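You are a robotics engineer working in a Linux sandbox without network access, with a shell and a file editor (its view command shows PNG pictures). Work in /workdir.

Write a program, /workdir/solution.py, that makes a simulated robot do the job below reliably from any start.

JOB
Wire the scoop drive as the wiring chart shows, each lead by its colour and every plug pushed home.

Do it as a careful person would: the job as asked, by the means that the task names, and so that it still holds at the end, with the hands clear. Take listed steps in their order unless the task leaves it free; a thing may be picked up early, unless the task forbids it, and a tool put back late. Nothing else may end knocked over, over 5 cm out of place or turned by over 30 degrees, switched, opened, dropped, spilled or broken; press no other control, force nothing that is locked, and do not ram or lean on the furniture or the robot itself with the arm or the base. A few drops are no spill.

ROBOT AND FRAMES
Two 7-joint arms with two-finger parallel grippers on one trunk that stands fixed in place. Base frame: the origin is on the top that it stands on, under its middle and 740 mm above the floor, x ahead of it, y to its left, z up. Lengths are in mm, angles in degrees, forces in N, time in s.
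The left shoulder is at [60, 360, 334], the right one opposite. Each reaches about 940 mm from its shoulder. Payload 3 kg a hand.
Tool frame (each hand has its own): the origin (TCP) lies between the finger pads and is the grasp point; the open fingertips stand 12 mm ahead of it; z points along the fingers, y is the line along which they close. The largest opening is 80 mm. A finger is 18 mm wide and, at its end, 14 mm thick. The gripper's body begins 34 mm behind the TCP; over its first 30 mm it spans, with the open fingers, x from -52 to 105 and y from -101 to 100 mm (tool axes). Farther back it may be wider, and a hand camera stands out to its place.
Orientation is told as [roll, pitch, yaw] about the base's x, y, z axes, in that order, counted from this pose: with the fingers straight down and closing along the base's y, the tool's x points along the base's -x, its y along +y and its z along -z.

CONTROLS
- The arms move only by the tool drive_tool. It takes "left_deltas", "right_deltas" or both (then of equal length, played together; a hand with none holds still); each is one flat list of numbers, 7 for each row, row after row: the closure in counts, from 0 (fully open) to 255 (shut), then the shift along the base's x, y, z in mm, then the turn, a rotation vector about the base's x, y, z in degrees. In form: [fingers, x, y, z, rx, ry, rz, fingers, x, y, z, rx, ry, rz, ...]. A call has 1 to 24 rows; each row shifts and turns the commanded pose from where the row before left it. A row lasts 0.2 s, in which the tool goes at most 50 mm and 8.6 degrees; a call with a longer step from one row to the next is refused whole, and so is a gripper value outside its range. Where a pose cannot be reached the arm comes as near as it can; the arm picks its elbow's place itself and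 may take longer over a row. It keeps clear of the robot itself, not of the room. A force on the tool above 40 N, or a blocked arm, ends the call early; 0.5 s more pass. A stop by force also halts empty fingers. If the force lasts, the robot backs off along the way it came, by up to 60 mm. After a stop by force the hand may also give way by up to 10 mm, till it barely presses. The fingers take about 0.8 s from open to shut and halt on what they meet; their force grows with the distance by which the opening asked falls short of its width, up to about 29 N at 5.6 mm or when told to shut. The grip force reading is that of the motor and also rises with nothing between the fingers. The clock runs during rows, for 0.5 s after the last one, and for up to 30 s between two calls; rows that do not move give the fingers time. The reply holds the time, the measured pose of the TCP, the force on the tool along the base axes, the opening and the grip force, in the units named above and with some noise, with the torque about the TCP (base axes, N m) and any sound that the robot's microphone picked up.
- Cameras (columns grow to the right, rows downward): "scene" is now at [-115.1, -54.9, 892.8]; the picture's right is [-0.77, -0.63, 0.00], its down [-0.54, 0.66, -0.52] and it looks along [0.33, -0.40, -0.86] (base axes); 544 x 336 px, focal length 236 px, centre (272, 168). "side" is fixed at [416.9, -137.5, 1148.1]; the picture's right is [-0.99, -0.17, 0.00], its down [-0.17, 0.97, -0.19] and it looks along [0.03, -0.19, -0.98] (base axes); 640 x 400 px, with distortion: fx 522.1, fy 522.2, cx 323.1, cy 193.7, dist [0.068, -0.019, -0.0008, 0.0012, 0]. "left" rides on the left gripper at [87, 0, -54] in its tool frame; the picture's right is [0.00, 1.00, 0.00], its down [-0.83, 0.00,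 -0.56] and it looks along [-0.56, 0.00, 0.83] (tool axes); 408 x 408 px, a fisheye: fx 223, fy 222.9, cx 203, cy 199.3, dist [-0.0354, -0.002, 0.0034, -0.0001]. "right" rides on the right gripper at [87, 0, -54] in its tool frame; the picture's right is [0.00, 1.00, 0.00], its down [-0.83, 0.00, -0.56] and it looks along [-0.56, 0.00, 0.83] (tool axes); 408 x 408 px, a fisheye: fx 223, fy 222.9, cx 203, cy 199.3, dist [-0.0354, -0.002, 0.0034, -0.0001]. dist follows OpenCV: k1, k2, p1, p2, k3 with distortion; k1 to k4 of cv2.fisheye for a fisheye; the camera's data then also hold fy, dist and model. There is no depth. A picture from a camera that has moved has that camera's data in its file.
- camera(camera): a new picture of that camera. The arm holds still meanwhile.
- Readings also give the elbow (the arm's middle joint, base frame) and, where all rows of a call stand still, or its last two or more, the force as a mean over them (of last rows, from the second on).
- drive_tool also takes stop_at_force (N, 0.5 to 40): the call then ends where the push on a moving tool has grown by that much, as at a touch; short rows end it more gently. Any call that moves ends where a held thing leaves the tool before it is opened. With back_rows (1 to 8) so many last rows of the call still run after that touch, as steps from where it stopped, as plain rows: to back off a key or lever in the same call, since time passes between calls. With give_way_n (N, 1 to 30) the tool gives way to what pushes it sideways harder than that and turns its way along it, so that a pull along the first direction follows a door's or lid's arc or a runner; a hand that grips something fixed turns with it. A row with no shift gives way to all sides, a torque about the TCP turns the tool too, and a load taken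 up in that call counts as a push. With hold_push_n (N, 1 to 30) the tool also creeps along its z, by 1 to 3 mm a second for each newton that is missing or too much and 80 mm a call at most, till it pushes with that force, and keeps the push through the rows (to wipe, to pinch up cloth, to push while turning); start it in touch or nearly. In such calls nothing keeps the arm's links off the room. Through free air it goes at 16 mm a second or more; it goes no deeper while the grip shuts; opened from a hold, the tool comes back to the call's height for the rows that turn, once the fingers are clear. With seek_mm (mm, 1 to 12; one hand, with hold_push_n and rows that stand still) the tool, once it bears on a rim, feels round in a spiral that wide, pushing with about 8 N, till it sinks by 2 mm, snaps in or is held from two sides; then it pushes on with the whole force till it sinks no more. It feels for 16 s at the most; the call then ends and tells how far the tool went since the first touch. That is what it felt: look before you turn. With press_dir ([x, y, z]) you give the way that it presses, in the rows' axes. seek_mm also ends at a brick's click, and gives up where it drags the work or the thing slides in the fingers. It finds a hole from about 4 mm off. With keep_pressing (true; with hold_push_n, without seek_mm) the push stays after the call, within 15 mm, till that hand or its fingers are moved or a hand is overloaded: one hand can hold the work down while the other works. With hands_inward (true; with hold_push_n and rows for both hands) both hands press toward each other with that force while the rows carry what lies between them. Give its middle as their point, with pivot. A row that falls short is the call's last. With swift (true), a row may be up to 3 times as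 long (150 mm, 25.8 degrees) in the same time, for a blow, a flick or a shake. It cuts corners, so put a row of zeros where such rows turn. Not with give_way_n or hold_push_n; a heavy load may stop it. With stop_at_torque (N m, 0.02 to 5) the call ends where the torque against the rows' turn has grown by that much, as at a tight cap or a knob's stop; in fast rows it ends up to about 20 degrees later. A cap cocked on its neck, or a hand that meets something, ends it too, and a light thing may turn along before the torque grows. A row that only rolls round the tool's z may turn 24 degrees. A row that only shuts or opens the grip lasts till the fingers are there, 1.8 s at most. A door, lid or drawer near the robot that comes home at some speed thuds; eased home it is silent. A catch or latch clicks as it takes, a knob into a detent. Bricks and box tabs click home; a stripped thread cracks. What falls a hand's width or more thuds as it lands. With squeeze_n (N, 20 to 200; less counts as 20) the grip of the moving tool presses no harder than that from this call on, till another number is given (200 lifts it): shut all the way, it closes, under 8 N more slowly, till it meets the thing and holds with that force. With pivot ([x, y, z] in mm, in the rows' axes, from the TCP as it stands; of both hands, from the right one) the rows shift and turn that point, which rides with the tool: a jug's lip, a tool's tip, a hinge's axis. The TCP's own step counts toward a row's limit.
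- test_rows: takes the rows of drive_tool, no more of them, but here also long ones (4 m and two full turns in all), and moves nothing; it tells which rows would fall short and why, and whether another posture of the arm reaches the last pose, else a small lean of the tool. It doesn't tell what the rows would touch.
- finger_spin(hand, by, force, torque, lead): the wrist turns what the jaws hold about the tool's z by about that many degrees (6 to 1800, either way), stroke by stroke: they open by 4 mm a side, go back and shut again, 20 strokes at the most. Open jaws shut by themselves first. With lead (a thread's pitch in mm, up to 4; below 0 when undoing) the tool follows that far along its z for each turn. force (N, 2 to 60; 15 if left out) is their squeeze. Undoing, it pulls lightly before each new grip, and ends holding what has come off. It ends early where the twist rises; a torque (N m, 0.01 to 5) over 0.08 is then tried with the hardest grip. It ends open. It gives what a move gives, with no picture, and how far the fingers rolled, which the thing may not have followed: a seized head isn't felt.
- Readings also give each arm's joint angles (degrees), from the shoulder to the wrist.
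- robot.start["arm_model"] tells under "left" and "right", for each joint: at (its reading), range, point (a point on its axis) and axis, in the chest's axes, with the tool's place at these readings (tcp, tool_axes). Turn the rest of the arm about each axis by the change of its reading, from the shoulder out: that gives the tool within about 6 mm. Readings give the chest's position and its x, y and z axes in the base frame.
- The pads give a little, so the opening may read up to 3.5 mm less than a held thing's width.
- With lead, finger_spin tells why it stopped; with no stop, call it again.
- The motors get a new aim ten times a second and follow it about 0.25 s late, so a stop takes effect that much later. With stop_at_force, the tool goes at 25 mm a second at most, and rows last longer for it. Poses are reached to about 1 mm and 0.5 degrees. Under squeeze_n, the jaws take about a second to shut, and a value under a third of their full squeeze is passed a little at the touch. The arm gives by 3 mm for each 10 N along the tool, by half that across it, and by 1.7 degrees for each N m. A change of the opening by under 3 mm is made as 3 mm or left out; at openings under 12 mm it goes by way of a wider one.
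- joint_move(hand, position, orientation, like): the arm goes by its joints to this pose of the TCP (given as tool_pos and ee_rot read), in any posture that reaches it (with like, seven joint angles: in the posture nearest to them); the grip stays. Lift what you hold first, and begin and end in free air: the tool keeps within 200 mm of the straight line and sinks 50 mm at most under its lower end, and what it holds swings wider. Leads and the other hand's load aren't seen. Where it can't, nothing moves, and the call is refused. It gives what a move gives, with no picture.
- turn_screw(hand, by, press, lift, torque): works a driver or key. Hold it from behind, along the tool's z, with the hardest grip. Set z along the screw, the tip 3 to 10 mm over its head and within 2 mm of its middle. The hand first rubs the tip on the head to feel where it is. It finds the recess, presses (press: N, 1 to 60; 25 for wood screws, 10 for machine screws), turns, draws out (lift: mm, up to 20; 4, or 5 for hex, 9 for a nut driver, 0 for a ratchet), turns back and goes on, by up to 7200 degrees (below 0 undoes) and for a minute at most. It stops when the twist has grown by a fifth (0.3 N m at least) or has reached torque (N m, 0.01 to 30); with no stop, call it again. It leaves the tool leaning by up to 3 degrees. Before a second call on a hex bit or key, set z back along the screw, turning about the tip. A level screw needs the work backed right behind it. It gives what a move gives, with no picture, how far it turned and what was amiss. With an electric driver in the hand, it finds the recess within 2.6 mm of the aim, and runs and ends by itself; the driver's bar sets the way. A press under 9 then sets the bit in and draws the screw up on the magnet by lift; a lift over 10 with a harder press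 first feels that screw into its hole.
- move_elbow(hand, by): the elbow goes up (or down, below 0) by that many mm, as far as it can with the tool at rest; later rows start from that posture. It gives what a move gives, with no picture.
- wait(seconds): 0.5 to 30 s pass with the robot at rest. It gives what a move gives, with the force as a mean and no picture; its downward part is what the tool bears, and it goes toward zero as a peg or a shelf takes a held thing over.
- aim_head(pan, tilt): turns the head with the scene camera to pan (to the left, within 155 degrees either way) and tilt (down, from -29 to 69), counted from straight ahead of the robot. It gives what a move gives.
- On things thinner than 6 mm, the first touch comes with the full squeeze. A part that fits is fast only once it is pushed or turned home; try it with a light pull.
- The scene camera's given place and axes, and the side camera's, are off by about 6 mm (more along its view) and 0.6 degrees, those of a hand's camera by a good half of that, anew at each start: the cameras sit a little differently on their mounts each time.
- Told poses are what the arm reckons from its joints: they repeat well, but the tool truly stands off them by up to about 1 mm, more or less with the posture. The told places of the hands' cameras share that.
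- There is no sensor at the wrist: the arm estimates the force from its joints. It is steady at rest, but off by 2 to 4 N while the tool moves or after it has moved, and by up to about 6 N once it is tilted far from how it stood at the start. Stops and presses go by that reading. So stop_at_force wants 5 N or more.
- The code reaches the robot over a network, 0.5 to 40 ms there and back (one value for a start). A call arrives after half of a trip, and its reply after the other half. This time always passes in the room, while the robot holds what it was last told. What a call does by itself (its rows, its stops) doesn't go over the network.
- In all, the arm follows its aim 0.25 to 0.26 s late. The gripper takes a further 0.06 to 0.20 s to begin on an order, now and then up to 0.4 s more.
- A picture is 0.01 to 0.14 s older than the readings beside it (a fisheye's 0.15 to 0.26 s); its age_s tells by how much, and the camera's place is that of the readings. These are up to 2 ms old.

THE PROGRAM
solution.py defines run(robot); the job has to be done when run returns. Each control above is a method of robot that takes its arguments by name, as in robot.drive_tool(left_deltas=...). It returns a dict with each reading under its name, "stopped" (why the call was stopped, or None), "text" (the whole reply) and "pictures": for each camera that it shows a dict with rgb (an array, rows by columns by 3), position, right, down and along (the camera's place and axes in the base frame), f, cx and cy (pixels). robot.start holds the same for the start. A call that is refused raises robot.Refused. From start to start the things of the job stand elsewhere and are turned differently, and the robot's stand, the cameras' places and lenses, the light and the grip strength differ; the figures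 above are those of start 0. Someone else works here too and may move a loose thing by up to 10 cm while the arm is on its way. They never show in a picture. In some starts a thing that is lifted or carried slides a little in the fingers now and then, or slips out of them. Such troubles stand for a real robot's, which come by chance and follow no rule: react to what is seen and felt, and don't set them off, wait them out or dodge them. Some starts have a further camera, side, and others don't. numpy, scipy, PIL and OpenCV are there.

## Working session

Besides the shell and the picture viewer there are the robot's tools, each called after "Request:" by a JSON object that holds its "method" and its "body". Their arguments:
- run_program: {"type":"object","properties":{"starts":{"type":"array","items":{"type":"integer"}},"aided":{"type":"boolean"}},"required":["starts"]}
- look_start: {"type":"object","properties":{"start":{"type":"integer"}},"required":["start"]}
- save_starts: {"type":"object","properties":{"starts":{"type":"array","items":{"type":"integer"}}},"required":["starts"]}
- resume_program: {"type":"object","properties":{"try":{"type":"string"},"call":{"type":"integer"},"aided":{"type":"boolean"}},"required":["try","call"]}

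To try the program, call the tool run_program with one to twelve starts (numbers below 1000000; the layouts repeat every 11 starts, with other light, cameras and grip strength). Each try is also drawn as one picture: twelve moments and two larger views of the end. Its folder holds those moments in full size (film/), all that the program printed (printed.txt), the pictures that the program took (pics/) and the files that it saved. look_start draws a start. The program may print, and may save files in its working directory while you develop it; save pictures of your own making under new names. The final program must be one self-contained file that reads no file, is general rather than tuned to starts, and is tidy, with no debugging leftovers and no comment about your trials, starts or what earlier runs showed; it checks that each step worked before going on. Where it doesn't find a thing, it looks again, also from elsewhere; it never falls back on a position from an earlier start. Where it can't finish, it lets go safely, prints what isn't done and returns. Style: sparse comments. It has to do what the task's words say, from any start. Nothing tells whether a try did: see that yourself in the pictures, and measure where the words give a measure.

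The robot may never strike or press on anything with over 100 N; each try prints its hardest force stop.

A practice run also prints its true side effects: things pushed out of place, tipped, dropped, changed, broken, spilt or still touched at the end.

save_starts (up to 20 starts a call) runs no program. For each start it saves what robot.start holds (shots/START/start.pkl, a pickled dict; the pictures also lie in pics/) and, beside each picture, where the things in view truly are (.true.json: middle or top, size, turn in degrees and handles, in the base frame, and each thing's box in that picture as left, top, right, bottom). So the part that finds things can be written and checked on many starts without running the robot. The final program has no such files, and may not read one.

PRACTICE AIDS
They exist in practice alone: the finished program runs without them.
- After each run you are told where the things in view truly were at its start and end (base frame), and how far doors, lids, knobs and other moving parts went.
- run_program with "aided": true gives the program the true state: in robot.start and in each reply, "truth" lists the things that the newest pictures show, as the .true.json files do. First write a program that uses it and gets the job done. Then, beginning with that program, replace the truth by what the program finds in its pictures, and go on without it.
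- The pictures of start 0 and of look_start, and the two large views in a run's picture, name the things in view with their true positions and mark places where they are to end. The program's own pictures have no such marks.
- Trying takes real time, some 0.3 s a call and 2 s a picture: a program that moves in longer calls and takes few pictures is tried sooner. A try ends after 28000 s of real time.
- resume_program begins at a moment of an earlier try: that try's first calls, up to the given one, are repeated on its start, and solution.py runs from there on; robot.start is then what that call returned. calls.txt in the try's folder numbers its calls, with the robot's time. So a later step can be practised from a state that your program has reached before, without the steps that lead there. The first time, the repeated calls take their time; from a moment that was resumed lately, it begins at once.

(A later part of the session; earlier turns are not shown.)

```bash
cd /workdir; ls; cat src/f_job.py 2>/dev/null || cat f_job.py
```

```text
__pycache__
build.sh
cache
cam0.py
cb.py
cmp.py
collect.py
cr.py
dev.py
e41.py
e42.py
e43.py
e44.py
e45.py
ed.py
el.py
el2.py
el3.py
el4.py
el5.py
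el6.py
fc.py
final.py
fl.py
fl2.py
hv.py
kin0.py
lay.py
lay2.py
lg.sh
lib0.py
lp.py
lp2.py
lp3.py
lp4.py
m180.py
mont.py
ob.py
oh.py
old
pics
pp.py
ps.py
rp.py
rs.py
runs
shots
solution.py
src
start0
sv.py
t.py
t2.py
td.py
tidy.sh
tl.py
tn.py
tr.py
tv.py
v
vs.py
x1.py
x10.py
x11.py
x11base.py
x12.py
x2.py
x3.py
x4.py
x5.py
x6.py
x7.py
x8.py
x9.py


# ---------------------------------------------------------------- the job

SURVEY, TRAVEL, CARRY = 240.0, 110.0, 75.0
LEFT_HOME, LEFT_GATE = tool([450, 150, 480], 0), tool([300, -60, 420], -60)
RIGHT_WAY_OUT = tool([450, -450, 330], 0), tool([210, -730, 380], -68), tool([-170, -688, 400], -125)
# The round neck behind the body can be held with the hand rolled, which lengthens the reach.
NECK_AXES = frame(0.0, 10.0, -18.0) @ TOOL_DOWN
NECK_GRIP = Pose(np.array([-24.0, 0.0, 0.0]) - 6.0 * NECK_AXES[:, 2], NECK_AXES)
PECKS = (0, 0), (1.5, 0), (-1.5, 0), (0, 1.8), (0, -1.8), (2, 1.8), (-2, 1.8), (2, -1.8), (-2, -1.8)
# A plug that rests in a socket's mouth sags, and a push tips the hand, by these angles.
SAG, WRIST_GIVE = 4.5, {"left": 2.5, "right": 1.5}
ARM_GIVE = 0.2  # mm per newton
SOFT_GRIP, FULL_GRIP = 20.0, 200.0
MOST_MOVES, MOST_TRIES = 50, 3
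MISGRIP = "the fingers did not close on the plug"


class Setback(Exception):
    """A step did not work; the leads are looked at again."""


class Job:
    def __init__(self, robot):
        self.troubles = (Setback, robot.Refused)
        self.left, self.right = Arm(robot, "left"), Arm(robot, "right")
        self.arm = self.right
        self.row, self.planner, self.sockets = None, None, []
        self.in_hand, self.held_width, self.way_back = None, 0.0, None
        self.detours, self.setbacks, self.misgripped = Counter(), [], None

    # ---- arms

    def go(self, *poses, **options):
        if not self.arm.move(*poses, **options):
            raise Setback(self.arm.reply["stopped"] or "the arm fell short")

    def rise(self, z=TRAVEL):
        if self.arm.pose.pos[2] < z - 2.0:
            self.arm.move(self.arm.pose.at_height(z))

    def lower(self, pose, tolerance):
        """Go down gently. The force reading jumps when the elbow swings, so a stop is tried again."""
        for _ in range(3):
            height = self.arm.pose.pos[2]
            self.arm.move(pose, stop_at_force=12)
            if self.arm.is_at(pose, tolerance):
                return
            if height - self.arm.pose.pos[2] < 2.0:
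                break
        self.arm.move(self.arm.pose.shifted(10.0 * UP))
        raise Setback("something is in the fingers' way")

    def view_from(self, pose, **options):
        self.rise()
        self.arm.move(pose, rest=2, **options)
        return self.arm.look()

    def calibrate_camera(self, pose):
        self.rise()
        self.arm.move(pose)
        views = []
        for opening in (80.0, 23.0):
            self.arm.move(rest=6, opening=opening)
            views.append(self.arm.look())
        return calibrate(views)

    def use(self, hand):
        """Only one arm works at a time; the other waits out of its way."""
        if hand == self.arm.name:
            return
        if hand == "left":
            self.rise(SURVEY)
            self.right.move(RIGHT_WAY_OUT[0])
            for pose in RIGHT_WAY_OUT[1:]:
                self.right.jump(pose) or self.right.move(pose)
            self.arm = self.left
            self.left.move(LEFT_GATE, tool(self.row.point(300, 110, SURVEY), -90, -10))
            self.left.straighten()
            if not self.left.mount.any():
                self.calibrate_camera(tool(self.row.point(330, 120, 70), -90, -10))
        else:
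            self.rise()
            self.left.move(tool(self.row.point(300, 60, 350), -60), LEFT_GATE, LEFT_HOME)
            self.left.straighten()
            self.arm = self.right
            for pose in RIGHT_WAY_OUT[1::-1]:
                self.right.jump(pose) or self.right.move(pose)

    # ---- looking

    def study(self):
        """Find the row of modules and its sockets, and read the chart."""
        self.left.move(self.left.pose.at_height(440), LEFT_HOME)
        for shift in (0.0, 30.0, -25.0):
            high = [self.view_from(tool([x + shift, -330, SURVEY], 90, -10, roll), opening=80.0)
                    for x, roll in ((780, 5), (550, 0), (380, 20))]
            row = find_row(high)
            low = [self.view_from(tool(row.point(x + shift, 70, 100), 90, 25, roll))
                   for x, roll in ((380, 20), (460, 0), (620, 0), (780, 0))]
            chart = read_chart(self.view_from(tool(row.point(500 + shift, 120, 270 - shift), 90, 38)), row)
            self.right.mount[:] = 0.0
            pad_misfit = self.calibrate_camera(tool(row.point(600 + shift, 170, 70), 90, -10))
            places = find_sockets(high + low, row, pad_misfit)
            LOG("STUDY", row, chart, places if places is None else places[:, [0, 2]].T, self.right.mount)
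            if chart and places is not None:
                break
        else:
            raise Setback("the sockets or the wiring chart could not be made out")
        row.depth = table_depth(high, row)
        LOG("DEPTH", row.depth)
        self.row = row
        for colour, terminals in sorted(chart.items(), key=lambda item: item[1]):
            west, east = (Socket(colour, places[k], places[k] - BEND_GAP * row.inward) for k in terminals)
            west.twin, east.twin = east, west
            self.sockets += [west, east]

    def survey(self, effort):
        """Map the table; with more effort from lower down, then with the left hand too."""
        views = []
        if effort >= 2:
            self.use("left")
            views += [self.view_from(tool(self.row.point(x, 100, 220), -90, -10), opening=0.0) for x in (330, 230)]
        self.use("right")
        stations = ((740, SURVEY, 5), (430, SURVEY, 10)) if effort == 0 else \
            ((820, 170, -12), (680, 170, 0), (540, 170, 0), (400, 170, 20))
        for x, z, roll in stations:
            views.append(self.view_from(tool(self.row.point(x, 170, z), 90, -10, roll), opening=0.0))
            if z == SURVEY:
                self.arm.straighten()
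        self.planner = Planner(Plan(views, self.row), self.sockets)

    def popped(self):
        return "pop" in self.left.heard | self.right.heard

    def inspect(self):
        """Look at every socket; gives those whose plug is in but may not be home, and how far it stands out."""
        row, popped = self.row, self.popped()
        self.left.heard.clear()
        self.right.heard.clear()
        self.use("right")
        views = [self.view_from(tool(row.point(x, 60, TRAVEL), 90, 5, roll), opening=80.0)
                 for x, roll in ((380, 20), (460, 0), (620, 0), (780, 0))]
        shorts = {}
        for socket in self.sockets:
            near = sorted(views, key=lambda v: (not v.shows(socket.pos), span(v.place - socket.pos)))[:2]
            home = Pose(socket.pos - BODY_HALF * row.inward, frame(row.yaw))
            plug = fit_plug(near, socket.colour, home, IN_SOCKET, (1.5, 1.0, 0.4))
            empty = any(sight_socket(view, row, *socket.pos[::2]) is not None for view in near)
            LOG("  seen", socket.colour, "%.1f %.2f" % (row.gap(plug.pos) - BODY_HALF, plug.score), empty)
            if plug.score > (0.2 if socket.filled else 0.3):
                shorts[socket] = row.gap(plug.pos) - BODY_HALF
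            elif socket.filled and (empty or popped):
                socket.filled, socket.twin.doubtful = False, True
        usual = np.median([0.0, *shorts.values()])
        for socket, short in shorts.items():
            socket.doubtful |= not socket.filled or (short - usual > 4.5 and not socket.mendings)
        if popped and not any(s.doubtful for s in self.sockets):
            for socket in sorted(shorts, key=shorts.get)[-2:]:
                socket.doubtful = True
        for socket in self.sockets:
            socket.doubtful &= socket.filled or socket in shorts
        LOG("INSPECT", popped, [(s.colour[:3], int(s.filled), round(shorts.get(s, -99) - usual)) for s in self.sockets])
        return {s: max(shorts.get(s, usual) - usual, 0.0) for s in self.sockets if s.doubtful and s.mendings < 3}

    # ---- handling

    def look_closely(self, plug, hold, back):
        """Find the plug, or its cable that far behind it, again from just above."""
        self.go((plug.pose @ hold).at_height(TRAVEL), opening=PLUG_SIZES[plug.colour][0] + 18.0, rest=2)
        if self.arm is self.left:
            self.left.straighten()
        view = self.arm.look()
        if back:
            seen = fit_cable(view, plug.colour, plug.pose.shifted(-back * heading(plug.yaw)))
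            seen.pose = seen.pose.shifted(back * heading(seen.yaw))
        else:
            seen = fit_plug([view], plug.colour, plug.pose, steps=(1.5, 1.5, 0.6, 0.25))
        LOG("CLOSE", seen.pos - plug.pos, "%.0f %.2f lit %.1f" % (wrap(seen.yaw - plug.yaw), seen.score, self.planner.litter(plug.colour, plug.pos)), TRUTH(view, seen))
        if seen.score < 0.33:
            raise Setback("the plug is not where it was")
        return seen

    def pick(self, plug, grip):
        self.use(grip.hand)
        self.rise()
        colour, width = plug.colour, PLUG_SIZES[plug.colour][0]
        if grip.back:
            hold, opening, closed = grip.tool(colour, UNDER_CABLES), 20.0, (3.0, 4.0)
        else:
            bare = grip is not LEFT and self.planner.litter(colour, plug.pos) < 1.5
            hold = grip.tool(colour, OVER_TABLE if bare else OVER_CABLES)
            opening, closed = width + 8.0, (width - 1.0, 1.5)
        plug = self.look_closely(plug, hold, grip.back)
        self.go((plug.pose @ hold).shifted(22.0 * UP), opening=opening)
        self.lower(plug.pose @ hold, 3.0)
        self.close_on(*closed)
        self.in_hand, self.way_back = hold.inverse(), (colour, plug.pos, plug.yaw)

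    def level(self, colour):
        """A stiff cable can lift a plug's tail; a press on the table turns it level in a soft grip."""
        self.arm.drive(self.arm.still(9), hold_push_n=29.0, press_dir=(-UP).tolist(), squeeze_n=SOFT_GRIP)
        hold = self.in_hand.inverse()
        self.in_hand = hold.at_height(self.arm.pose.pos[2] - PLUG_SIZES[colour][1] / 2).inverse()
        self.arm.move(self.arm.pose, self.arm.pose, self.arm.pose.shifted(12.0 * UP), squeeze_n=FULL_GRIP)
        LOG("level", "%.1f" % (hold.pos[2] - self.in_hand.inverse().pos[2]))

    def lift(self, plug):
        outward = -self.row.inward * self.planner.is_at_rim(plug)
        LOG("RIM" if outward.any() else "free")
        steps = (8.0, 0.0), (10.0, 22.0), (30.0, 32.0)
        self.arm.move(*(self.arm.pose.shifted(up * UP + out * outward) for up, out in steps), step=15.0)

    def close_on(self, width, tolerance):
        self.arm.move(rest=5, opening=0.0)
        if abs(self.arm.opening - width) > tolerance:
            self.in_hand = None
            raise Setback(MISGRIP)
        self.held_width = self.arm.opening

    def holding(self, pose):
        """The tool's pose that brings the held plug to this one."""
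        return pose @ self.in_hand.inverse()

    def carry(self, *poses, step=25.0, **options):
        arrived = self.arm.move(*poses, step=step, **options)
        if self.arm.opening < self.held_width - 4.5:
            self.in_hand = None
            raise Setback("the plug slipped out")
        if not arrived:
            raise Setback(self.arm.reply["stopped"] or "the arm fell short")

    def release(self):
        """Open just enough for a plug, but wide for a cable, which clings to the fingers."""
        opening = self.arm.opening
        self.arm.move(rest=3 if opening > 5.0 else 6, opening=min(opening + 9.0, 80.0) if opening > 5.0 else 50.0)
        self.in_hand = None

    def aside(self, pose):
        """The pose moved along the row, towards its middle."""
        return pose.shifted(np.clip(450.0 - pose.pos[0], -130.0, 130.0) * heading(self.row.yaw - 90))

    def lay_down(self, colour, spot, yaw):
        rest = self.holding(lying(colour, spot, yaw))
        path = [self.arm.pose.at_height(max(CARRY, self.arm.pose.pos[2])), rest.at_height(CARRY)]
        if self.arm is self.left and not self.arm.reaches(*path):
            path.insert(1, self.aside(path[0]))
        self.carry(*path, rest.shifted(16.0 * UP))
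        self.arm.move(rest.shifted(1.5 * UP), stop_at_force=10)
        self.release()
        self.rise()

    def relocate(self, move):
        self.pick(move.plug, move.grip)
        self.lift(move.plug)
        self.lay_down(move.plug.colour, move.spot, move.yaw)

    def rake(self, move):
        """Push the plug over the table with the fingertips."""
        self.use("right")
        row, x = self.row, move.plug.pos[0]
        start, end = rake_stroke(row, move.plug, row.gap(move.spot))
        roll = np.interp(x, (330.0, 420.0, 820.0, 900.0), (14.0, 0.0, 0.0, -18.0))
        opening = 10.0 if abs(roll) < 5.0 else 0.0
        tips = box((-9, 9), (-14 - opening / 2, 14 + opening / 2), [12])

        def fingers_at(gap):
            pose = tool(row.point(x, gap), 90, np.interp(gap, (44.0, 88.0), (26.0, 10.0)), roll)
            return pose.at_height(2.0 - pose.place(tips)[:, 2].min())

        self.rise()
        self.go(fingers_at(start).at_height(TRAVEL), fingers_at(start).shifted(25.0 * UP), opening=opening)
        self.lower(fingers_at(start), 6.0)
        gaps = np.linspace(start, end, 2 + int(abs(end - start) / 9.0))[1:]
        self.go(*map(fingers_at, gaps), stop_at_force=25)
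        self.arm.move(fingers_at(end + 6.0 * np.sign(start - end)).shifted(20.0 * UP))
        self.arm.move(rest=2, opening=30.0)

    # ---- plugging in

    def seat(self, socket, short=0.0, roll=0.0, pitch=0.0):
        """The tool's pose with the held plug that far short of home."""
        axes = frame(self.row.yaw, pitch, roll)
        return self.holding(Pose(socket.pos - (BODY_HALF + short) * axes[:, 0], axes))

    def short_of_home(self):
        return self.row.gap((self.arm.pose @ self.in_hand).pos) - BODY_HALF

    def way_along(self, socket, choices):
        """The path along the faces and then down for the first (short, roll, pitch) in reach, and its angles."""
        for short, *angles in choices:
            near = self.seat(socket, short, *angles)
            path = self.aside(near).at_height(TRAVEL), near.at_height(TRAVEL), near.shifted(20.0 * UP), near
            if self.arm.reaches(*path):
                return path, angles
        raise Setback("the socket is out of reach")

    def approach(self, socket):
        """Bring the nose before the socket; gives the plug's roll and pitch there."""
        nose, angles = PLUG_SIZES[socket.colour][2], (0.0, WRIST_GIVE[socket.grip.hand])
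        path = self.seat(socket, 80.0).at_height(CARRY), self.seat(socket, nose + 16.0, *angles)
        if socket.grip is LEFT and not self.arm.reaches(*path):
            path, angles = self.way_along(socket, [(nose + 14, *angles), (nose + 7, *angles), (nose + 6, 12, 1),
                                                   (nose + 5, 20, 0), (nose + 4, 20, 0), (nose + 4, 26, 0)])
        self.carry(*path[:-1])
        self.carry(path[-1], step=12.0, rest=1)
        LOG("ANGLES" if angles[0] else "angles", angles)
        return angles

    def push(self, force, **options):
        """Push the held plug straight at the socket; tells whether it snapped in."""
        reply = self.arm.drive(self.arm.still(10), hold_push_n=force, press_dir=self.row.inward.tolist(), **options)
        LOG("PUSH", force, options.get("seek_mm"), "%.1f" % self.short_of_home(), notes(reply)[:110])
        if not options and not reply["stopped"]:
            self.arm.move(self.arm.pose.shifted(-ARM_GIVE * force * self.row.inward))
        return "snap" in sounds(reply)

    def back_out(self, socket, room=4.0):
        way = self.short_of_home() - PLUG_SIZES[socket.colour][2] - room
        clear = self.arm.pose.shifted(way * self.row.inward)
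        for _ in range(2):
            if self.arm.move(clear, step=6.0):
                break
        self.carry(clear, step=6.0)

    def regrip(self, socket, roll):
        """Let go of a plug that sticks askew in the socket's mouth, take it again as it sags, and level it."""
        short = max(self.short_of_home() + 1.0, 5.0)
        self.arm.move(rest=4, opening=self.arm.opening + 5.0)
        self.in_hand = socket.hold.inverse()
        self.arm.move(self.seat(socket, short, roll, SAG))
        self.close_on(PLUG_SIZES[socket.colour][0], 3.0)
        self.arm.move(self.seat(socket, short + 0.5, roll), rest=2)

    def square_up(self, roll, pitch):
        """A hand that the search has turned aside wedges the plug just short of home."""
        held = self.arm.pose @ self.in_hand
        if abs(wrap(bearing(held.axes[:, 0]) - self.row.yaw)) > 1.2:
            self.arm.move(self.holding(Pose(held.pos, frame(self.row.yaw, pitch, roll))))
            self.push(24.0)

    def feel_in(self, socket, roll, pitch):
        nose = PLUG_SIZES[socket.colour][2]
        for search in (4, 8):
            self.carry(self.seat(socket, nose + 3.0, roll, pitch), step=12.0)
            if self.push(26.0, seek_mm=search):
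                return self.square_up(roll, pitch)
            if self.arm.reply["stopped"] and self.short_of_home() < nose - 3.5:
                self.regrip(socket, roll)
                if self.push(30.0):
                    return
            self.back_out(socket)
        if socket.grip is LEFT and not socket.twin.filled:
            self.release()  # carried back, the lead would bow out over the table's edge
        raise Setback("the plug did not click home")

    def peck_in(self, socket, aim):
        """Try straight thrusts round the aim: a plug that is held by its neck turns if it is dragged."""
        nose = PLUG_SIZES[socket.colour][2]
        for across, up in PECKS:
            offset = aim - socket.pos + across * heading(self.row.yaw - 90) + up * UP
            self.carry(self.seat(socket, nose + 4.0).shifted(offset), step=8.0, rest=1)
            self.arm.move(self.seat(socket, nose - 6.0).shifted(offset), step=2.0, stop_at_force=7)
            LOG("PECK", self.arm.pose.pos - self.seat(socket).pos)
            if self.short_of_home() < nose - 1.0 and self.push(24.0):
                return
            self.back_out(socket)
        raise Setback("the plug did not click home")

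    def take_by_neck(self, socket):
        """For a socket at the end of the reach: rest the plug in its twin, grip anew and bring it over."""
        arm, row, rest, nose = self.arm, self.row, socket.twin, PLUG_SIZES[socket.colour][2]
        if rest.filled:
            raise Setback("the socket is out of reach")
        self.approach(rest)
        self.carry(self.seat(rest, nose + 3.0), step=12.0)
        self.push(8.0, seek_mm=4)
        resting = Pose((arm.pose @ self.in_hand).pos, frame(row.yaw))
        if self.short_of_home() > nose - 5.0:
            raise Setback("the plug did not go in")
        arm.move(rest=4, opening=arm.opening + 13.0)
        self.in_hand = None
        self.go(arm.pose.shifted(-21.0 * row.inward), resting @ NECK_GRIP, step=10.0)
        self.close_on(6.5, 2.5)
        self.in_hand = NECK_GRIP.inverse()
        self.back_out(rest, room=26.0)
        aim = socket.pos + resting.pos + row.gap(resting.pos) * row.inward - rest.pos
        first = sight_socket(arm.look(), row, *rest.pos[::2], bare=0.0)
        self.carry(self.seat(rest, 70.0).at_height(CARRY), self.seat(socket, 70.0).at_height(CARRY),
                   self.seat(socket, nose + 26.0), rest=2)
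        second = sight_socket(arm.look(), row, *socket.pos[::2], bare=0.0)
        if first is not None and second is not None:
            aim += (second - socket.pos) - (first - rest.pos)
        LOG("NECK", resting.pos, first, second, aim)
        return aim

    def leave_seated(self, socket):
        socket.filled, socket.doubtful = True, False
        self.release()
        self.arm.move(self.arm.pose.shifted(30.0 * UP - 10.0 * self.row.inward))

    def is_in_reach(self, socket):
        """Whether the held plug can be brought home, if need be after a change of the arm's posture."""
        path = self.seat(socket, 80.0).at_height(CARRY), self.seat(socket, -3.0)
        if self.arm.reaches(*path):
            return True
        self.carry(self.seat(socket.twin, 90.0).at_height(TRAVEL))
        self.arm.straighten()
        return self.arm.reaches(*path)

    def insert(self, move):
        socket, colour = move.socket, move.socket.colour
        self.pick(move.plug, move.grip)
        self.level(colour)
        self.lift(move.plug)
        self.carry(self.arm.pose.at_height(CARRY), self.holding(lying(colour, move.spot, move.yaw)).at_height(CARRY))
        self.way_back = (colour, *self.planner.resting_place(socket, move.other))
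        if socket.grip is LEFT or self.is_in_reach(socket):
            self.feel_in(socket, *self.approach(socket))
        else:
            self.peck_in(socket, self.take_by_neck(socket))
        self.leave_seated(socket)

    def reseat(self, socket, short):
        """Take hold of a plug that stands in its socket and push it home, drawing it first if need be."""
        colour, width = socket.colour, PLUG_SIZES[socket.colour][0]
        hold = NECK_GRIP if socket.is_far else socket.hold
        self.use(socket.grip.hand)
        self.rise()
        self.in_hand = hold.inverse()
        try:
            path, angles = self.way_along(socket, [(short, roll, 0) for roll in (0, 12, 20, 26)])
        finally:
            self.in_hand = None
        self.go(*path[:-1], opening=width + 14.0)
        self.lower(path[-1], 3.0)
        self.close_on(*((6.5, 2.5) if socket.is_far else (width, 4.0)))
        self.in_hand = hold.inverse()
        self.way_back = (colour, *self.planner.resting_place(socket))
        if not self.push(28.0) and not (socket.filled and socket.is_far):
            socket.filled = False
            self.back_out(socket)
            self.peck_in(socket, socket.pos) if socket.is_far else self.feel_in(socket, *angles)
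        self.leave_seated(socket)

    # ---- the whole

    def let_go(self):
        """After a setback: lay down what is still held and get clear."""
        try:
            if self.in_hand is not None:
                if self.row.gap(self.arm.pose.pos) < 35.0 and self.arm.pose.pos[2] < CARRY - 5.0:
                    self.arm.move(self.arm.pose.shifted(-15.0 * self.row.inward), step=6.0)
                self.rise()
                self.lay_down(*self.way_back)
        except self.troubles:
            LOG("SETBACK in let_go", self.arm.reply["stopped"])
            if self.in_hand is not None:
                self.arm.move(self.arm.pose.at_height(25.0), stop_at_force=10)
        if self.arm.pose.pos[2] < TRAVEL - 2.0 or self.in_hand is not None:
            self.release()
        self.rise()

    def worth_trying(self, moves):
        for move in moves:
            tries = sum(move.is_like(failed) for failed in self.setbacks)
            move.value += 10.0 * self.detours[move.plug.colour] * (move.kind == "insert") - 40.0 * tries
            if self.misgripped and move.grip and move.grip.back and span(move.plug.pos - self.misgripped.pos) < 20.0:
                move.value += 120.0  # a plug that lies on its side rolls back as it hangs from its cable
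            if tries < MOST_TRIES:
                yield move

    def choose(self):
        """Shut no plug in; free what is stuck; finish a lead that is begun; make room; else take the next."""
        planner, options = self.planner, []
        for order, colour in enumerate(planner.ends):
            moves = list(self.worth_trying(planner.moves(colour))) or list(self.worth_trying(planner.towings(colour)))
            LOG("  ", colour, [(m.kind[:3], m.plug.pos[0].round().item(), round(m.value)) for m in moves])
            for place, move in enumerate(sorted(moves, key=lambda move: -move.value)):
                urgent = planner.is_urgent(move) and self.detours[colour] < 4
                if place == 0 or urgent or planner.makes_room(move) or planner.frees(move):
                    rank = (self.detours[colour] // 6 + (move.value < POOR_VALUE), planner.buried(move), not urgent,
                            not move.socket.twin.filled, not planner.makes_room(move), order, place)
                    options.append((rank, move))
        return min(options)[1] if options else None

    def attempt(self, action, *arguments):
        """Gives what went wrong, or None."""
        try:
            action(*arguments)
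        except self.troubles as why:
            LOG("SETBACK", why, self.arm.pose.pos, self.arm.opening, self.arm.joints.round())
            self.let_go()
            return str(why)
        return None

    def mend(self):
        """Check the sockets and push home what stands out, till nothing more is found."""
        while doubtful := self.inspect():
            for socket, short in doubtful.items():
                LOG("RESEAT", socket.colour, socket.pos[0].round(), short)
                socket.mendings += 1
                self.attempt(self.reseat, socket, short)
                self.arm.heard.clear()

    def wire(self):
        effort = 0
        for _ in range(MOST_MOVES):
            if effort or self.popped() or all(s.filled for s in self.sockets):
                self.mend()
                if all(s.filled for s in self.sockets):
                    return
            self.survey(effort)
            move = self.choose()
            if move is None:
                effort += 1
                if effort > 2:
                    return
                continue
            effort, colour = 0, move.plug.colour
            LOG("MOVE", move.kind, colour, "(%.0f,%.0f,%.0f)" % (move.plug.pos[0], self.row.gap(move.plug.pos), move.plug.yaw), move.grip and move.grip.hand + "R" * move.grip.reverse + "F" * (move.grip.lean > 20) + "C" * (move.grip.back > 0), "s%.0f via (%.0f,%.0f,%.0f) v%.0f" % (move.socket.pos[0], move.spot[0], self.row.gap(move.spot), move.yaw, move.value), move.other and "-> (%.0f,%.0f,%.0f)" % (move.other.pos[0], self.row.gap(move.other.pos), move.other.yaw))
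            trouble = self.attempt(getattr(self, move.kind), move)
            self.detours[colour] = 0 if not trouble and move.kind == "insert" else self.detours[colour] + 1
            self.misgripped = move.plug if trouble == MISGRIP and not move.grip.back else None
            if trouble:
                self.setbacks += [move] * (MOST_TRIES if "blocked" in trouble else 1)
        self.mend()

    def work(self):
        self.study()
        self.wire()
        self.use("right")
        self.rise(SURVEY)


def run(robot):
    job = Job(robot)
    trouble = job.attempt(job.work)
    missing = [s.colour for s in job.sockets if s.doubtful or not s.filled]
    LOG("END", missing, notes(job.arm.reply))
    if trouble:
        print("Not done:", trouble)
    if missing:
        print("Not done: plugs that are not home:", ", ".join(missing))
```

```bash
cd /workdir; cat src/d_arm.py; cat src/_dbg.py; cat rs.py; cat x12.py; cat lg.sh
```

```text
# ---------------------------------------------------------------- arms

SHOULDERS = {"left": np.array([60.0, 360.0, 0.0]), "right": np.array([60.0, -360.0, 0.0])}
# The wrist turns this far either way from a yaw that leads the arm's own bearing.
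YAW_LEAD, YAW_RANGE = {"left": -45.0, "right": 45.0}, 164.0
MOST_SWING = {"left": 10.0, "right": 20.0}


def sounds(reply):
    return re.findall(r"\w+", " ".join(re.findall(r"heard:(.*)", reply.get("text", ""))))


class Arm:
    def __init__(self, robot, name):
        self.robot, self.name = robot, name
        self.mount = np.zeros(6)
        self.closure = 0.0
        self.heard = set()
        self.read(robot.start)

    def read(self, reply):
        self.pose = Pose(np.array(reply[f"{self.name}_tool_pos"], float),
                         turn("xyz", reply[f"{self.name}_ee_rot"]) @ TOOL_DOWN)
        self.opening = reply[f"{self.name}_opening"]
        self.joints = np.array(reply[f"{self.name}_joint angles"], float)
        self.reply = reply
        self.heard.update(sounds(reply))
        return reply

    def yaw(self, pose):
        return wrap(bearing(pose.axes[:, 1]) - 90.0, bearing(pose.pos - SHOULDERS[self.name]) + YAW_LEAD[self.name])

    def rows(self, poses, step, swing):
        """Rows through the poses; the hand turns by way of the middle of its range."""
        rows, last = [], self.pose
        for goal in poses:
            start, yaws = last, (self.yaw(last), self.yaw(goal))
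            first, final = (turn("z", -yaw) @ pose.axes for yaw, pose in zip(yaws, (start, goal)))
            tilt = Rotation.from_matrix(final @ first.T).as_rotvec(degrees=True)
            angle = abs(yaws[1] - yaws[0]) + np.linalg.norm(tilt)
            count = int(np.ceil(max(np.linalg.norm(goal.pos - start.pos) / step, angle / swing, 1)))
            for share in np.arange(1, count + 1) / count:
                axes = Rotation.from_rotvec(share * tilt, degrees=True).as_matrix() @ first
                now = Pose(start.pos + share * (goal.pos - start.pos),
                           turn("z", yaws[0] + share * (yaws[1] - yaws[0])) @ axes)
                spin = Rotation.from_matrix(now.axes @ last.axes.T).as_rotvec(degrees=True)
                rows.append([self.closure, *(now.pos - last.pos), *spin])
                last = now
        return rows

    def deltas(self, rows):
        return {f"{self.name}_deltas": [float(v) for row in rows for v in row]}

    def drive(self, rows, **options):
        reply = self.read(self.robot.drive_tool(**self.deltas(rows), **options))
        LOG(self.name, len(rows), options, self.pose.pos, reply[f"{self.name}_ee_rot"], self.opening, reply[f"{self.name}_force"], self.joints.round(), reply["stopped"], notes(reply))
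        return reply

    def still(self, count):
        return [[self.closure, 0, 0, 0, 0, 0, 0]] * count

    def move(self, *poses, step=45.0, rest=0, opening=None, **options):
        """Go through the poses; tells whether the hand has arrived at the last one."""
        if opening is not None:
            self.closure = 255.0 * (1 - opening / 80.0)
        rows = self.rows(poses, step, 8.4) + self.still(rest)
        for first in range(0, len(rows), 24):
            if self.drive(rows[first:first + 24], **options)["stopped"]:
                return False
        return not poses or self.is_at(poses[-1], 4.0)

    def is_at(self, pose, tolerance):
        angle = np.degrees(Rotation.from_matrix(pose.axes @ self.pose.axes.T).magnitude())
        return np.linalg.norm(pose.pos - self.pose.pos) < tolerance and angle < tolerance

    def reaches(self, *poses):
        try:
            text = self.robot.test_rows(**self.deltas(self.rows(poses, 300.0, 45.0)))["text"]
        except self.robot.Refused:
            return False
        LOG("test", poses[-1].pos, text[:200])
        return "every row is in reach" in text

    def jump(self, pose):
        """Go by the joints, into the plain posture with the elbow straight above the arm's line."""
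        azimuth = bearing(pose.pos - SHOULDERS[self.name])
        side = np.sign(YAW_LEAD[self.name])
        like = [side * azimuth, 0.0, 0.0, 115.0, 0.0, 65.0, side * (azimuth - self.yaw(pose))]
        angles = Rotation.from_matrix(pose.axes @ TOOL_DOWN).as_euler("xyz", degrees=True)
        try:
            self.read(self.robot.joint_move(hand=self.name, position=pose.pos.tolist(),
                                            orientation=angles.tolist(), like=[float(q) for q in like]))
        except self.robot.Refused:
            LOG("refused")
            return False
        LOG("jump", self.name, self.pose.pos, self.joints.round(), self.reply["stopped"], notes(self.reply))
        return self.is_at(pose, 6.0)

    @property
    def is_swung(self):
        return abs(self.joints[2]) > MOST_SWING[self.name]

    def straighten(self):
        """Undo the elbow's drift: swung out, it costs reach, and the left one comes down on the chart."""
        if self.is_swung or abs(self.joints[4]) > 45.0:
            self.jump(self.pose)
        if self.is_swung:
            with suppress(self.robot.Refused):
                self.read(self.robot.move_elbow(hand=self.name, by=80.0))
            LOG("elbow", self.name, self.pose.pos, self.joints.round(), self.reply["stopped"], notes(self.reply))

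    def look(self):
        reply = self.robot.camera(camera=self.name)
        view = View(reply["pictures"][self.name], self.pose.pos, self.pose.axes, self.opening, self.mount)
        SAVE(self, view, reply)
        return view
import pickle, sys, re
np.set_printoptions(precision=1, suppress=True, linewidth=250)
_LOG = []
_DATA = []
def LOG(*a):
    if not _LOG: _LOG.append(open("log.txt", "w"))
    print(*a, file=_LOG[0], flush=True)
def notes(reply):
    return "t=%.0f " % reply.get("clock", -1) + " | ".join(l for l in reply["text"].split("\n") if not l.startswith(("chest", "head ", "clock", "left_", "right_")) and "allow" not in l)
def SAVE(arm, view, reply):
    view.truth = reply.get("truth", [])
    view.n = len(_DATA)
    _DATA.append(1)
    with open("data.pkl", "ab") as f:
        pickle.dump(dict(hand=arm.name, pic=reply["pictures"][arm.name], pos=arm.pose.pos, axes=arm.pose.axes, opening=arm.opening, mount=arm.mount.copy(), truth=view.truth), f)
    LOG("look", view.n)
def TRUTH(view, plug):
    T = [t for t in view.truth if t["name"] == plug.colour + " plug"]
    if not T: return ""
    t = min(T, key=lambda t: np.linalg.norm(np.array(t["centre"]) - plug.pos))
    yaw = t["yaw"] + 90
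    p = np.array(t["centre"]) + heading(yaw) * (12 - PLUG_SIZES[plug.colour][2]) / 2
    return "true %s yaw %.0f tilt %s %s" % (plug.pose.inverse().place(p), wrap(yaw - plug.yaw), t["tilt"], t["foot_top_z"])
# rs.py run filled...  -> x9.py for resuming
import sys,re
t=' '.join(open(sys.argv[1]+'/log.txt').read().split('\n'))
s=t[t.rindex('STUDY'):]
y,yaw=re.search(r'Row\(y=np.float64\((-[\d.]+)\), yaw=np.float64\(([\d.]+)',s).groups()
a,b,c=[list(map(float,x.split())) for x in re.findall(r'\[([-\d. ]+)\]',s[s.index('}'):])[:3]]
open('x9.py','w').write(open('x8.py').read()+'ROW=(%s,%s);XS=%s;Z=%s;MOUNT=%s;FILLED=%s\n'%(y,yaw,a,b[0],c,list(map(int,sys.argv[2:]))))
ROW=(-199.32662220068732,89.81302443543669);XS=137.9;Z=32.9
def truth(arm, tag):
    T = arm.look().truth + arm.robot.camera(camera="scene").get("truth", [])
    LOG("T", tag, arm.reply["left_grasp_force"], {str((t["centre"], t["yaw"], t["tilt"], t["foot_top_z"])) for t in T if t["name"] == "red plug" and t["centre"][0] < 330})
def run(robot):
    job = Job(robot)
    job.arm = arm = job.left
    job.row = row = Row(*ROW, 298.0)
    s = Socket("red", row.point(XS, 0.0, Z), row.point(XS, 120.0, Z))
    job.close_on(12.0, 1.5)
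    job.in_hand = LEFT.tool("red").inverse()
    truth(arm, "closed")
    job.level("red")
    truth(arm, "levelled")
    arm.move(arm.pose.shifted(20 * UP))
    truth(arm, "lifted")
    job.carry(arm.pose.at_height(CARRY))
    angles = job.approach(s)
    truth(arm, "near")
    for dx, dz in [(0, 0), (-2, 0), (2, 0), (0, 2), (0, -2), (0, 0)]:
        LOG("TRY", dx, dz)
        arm.move(job.seat(s, 13.0, *angles).shifted(np.array([dx, 0, dz])), step=12.0)
        job.push(26.0, seek_mm=4)
        truth(arm, "pushed")
        job.back_out(s)
#!/bin/bash
# compact log: one line per move
python - "$@" <<'P'
import sys,re
for r in sys.argv[1:]:
    print('==',r);out=[]
    for l in open(r+'/log.txt'):
        l=l.strip('\n')
        if not re.match('[A-Z]',l) or l.startswith('STUDY'): continue
        l=re.sub(r'\[\s+','[',re.sub(r'\s+',' ',l)).replace("'","").replace(' None','')
        if l.startswith('CLOSE'):
            m=re.match(r'CLOSE \[.*?\] \S+ (\S+) lit (\S+)(.*)',l);t=re.search(r'true (\[.*?\]) yaw (\S+) tilt (\S+)',m[3])
            bad=t and (max(abs(float(v)) for v in t[1][1:-1].split())>2 or abs(float(t[2]))>4 or abs(float(t[3])-90)>3)
            out[-1]+=' |c %s L%s'%(m[1],m[2])+(' !'+t[0] if bad else '')
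        elif l.startswith('PUSH'):
            m=l.split();out[-1]+=' |p'+('%s'%m[3] if m[3][0] in '-0123456789' else m[2])+('+' if 'snap' in l else ' NO')
        elif l.startswith('RIM'): out[-1]+=' |rim'
        elif l.startswith('DEPTH'): pass
        elif l.startswith('PECK'): out[-1]+=' |k'
        elif l.startswith('NECK'): out[-1]+=' |neck'+(' nosight' if l.count('[')<4 else '')
        elif l.startswith('INSPECT'): out.append(re.sub(r'\((\w+), (\d), (-?\d+)\),?',r'\2:\3',l))
        else: out.append(l.replace('MOVE ','').replace('right ','')[:150])
    print('\n'.join(out))
P
```

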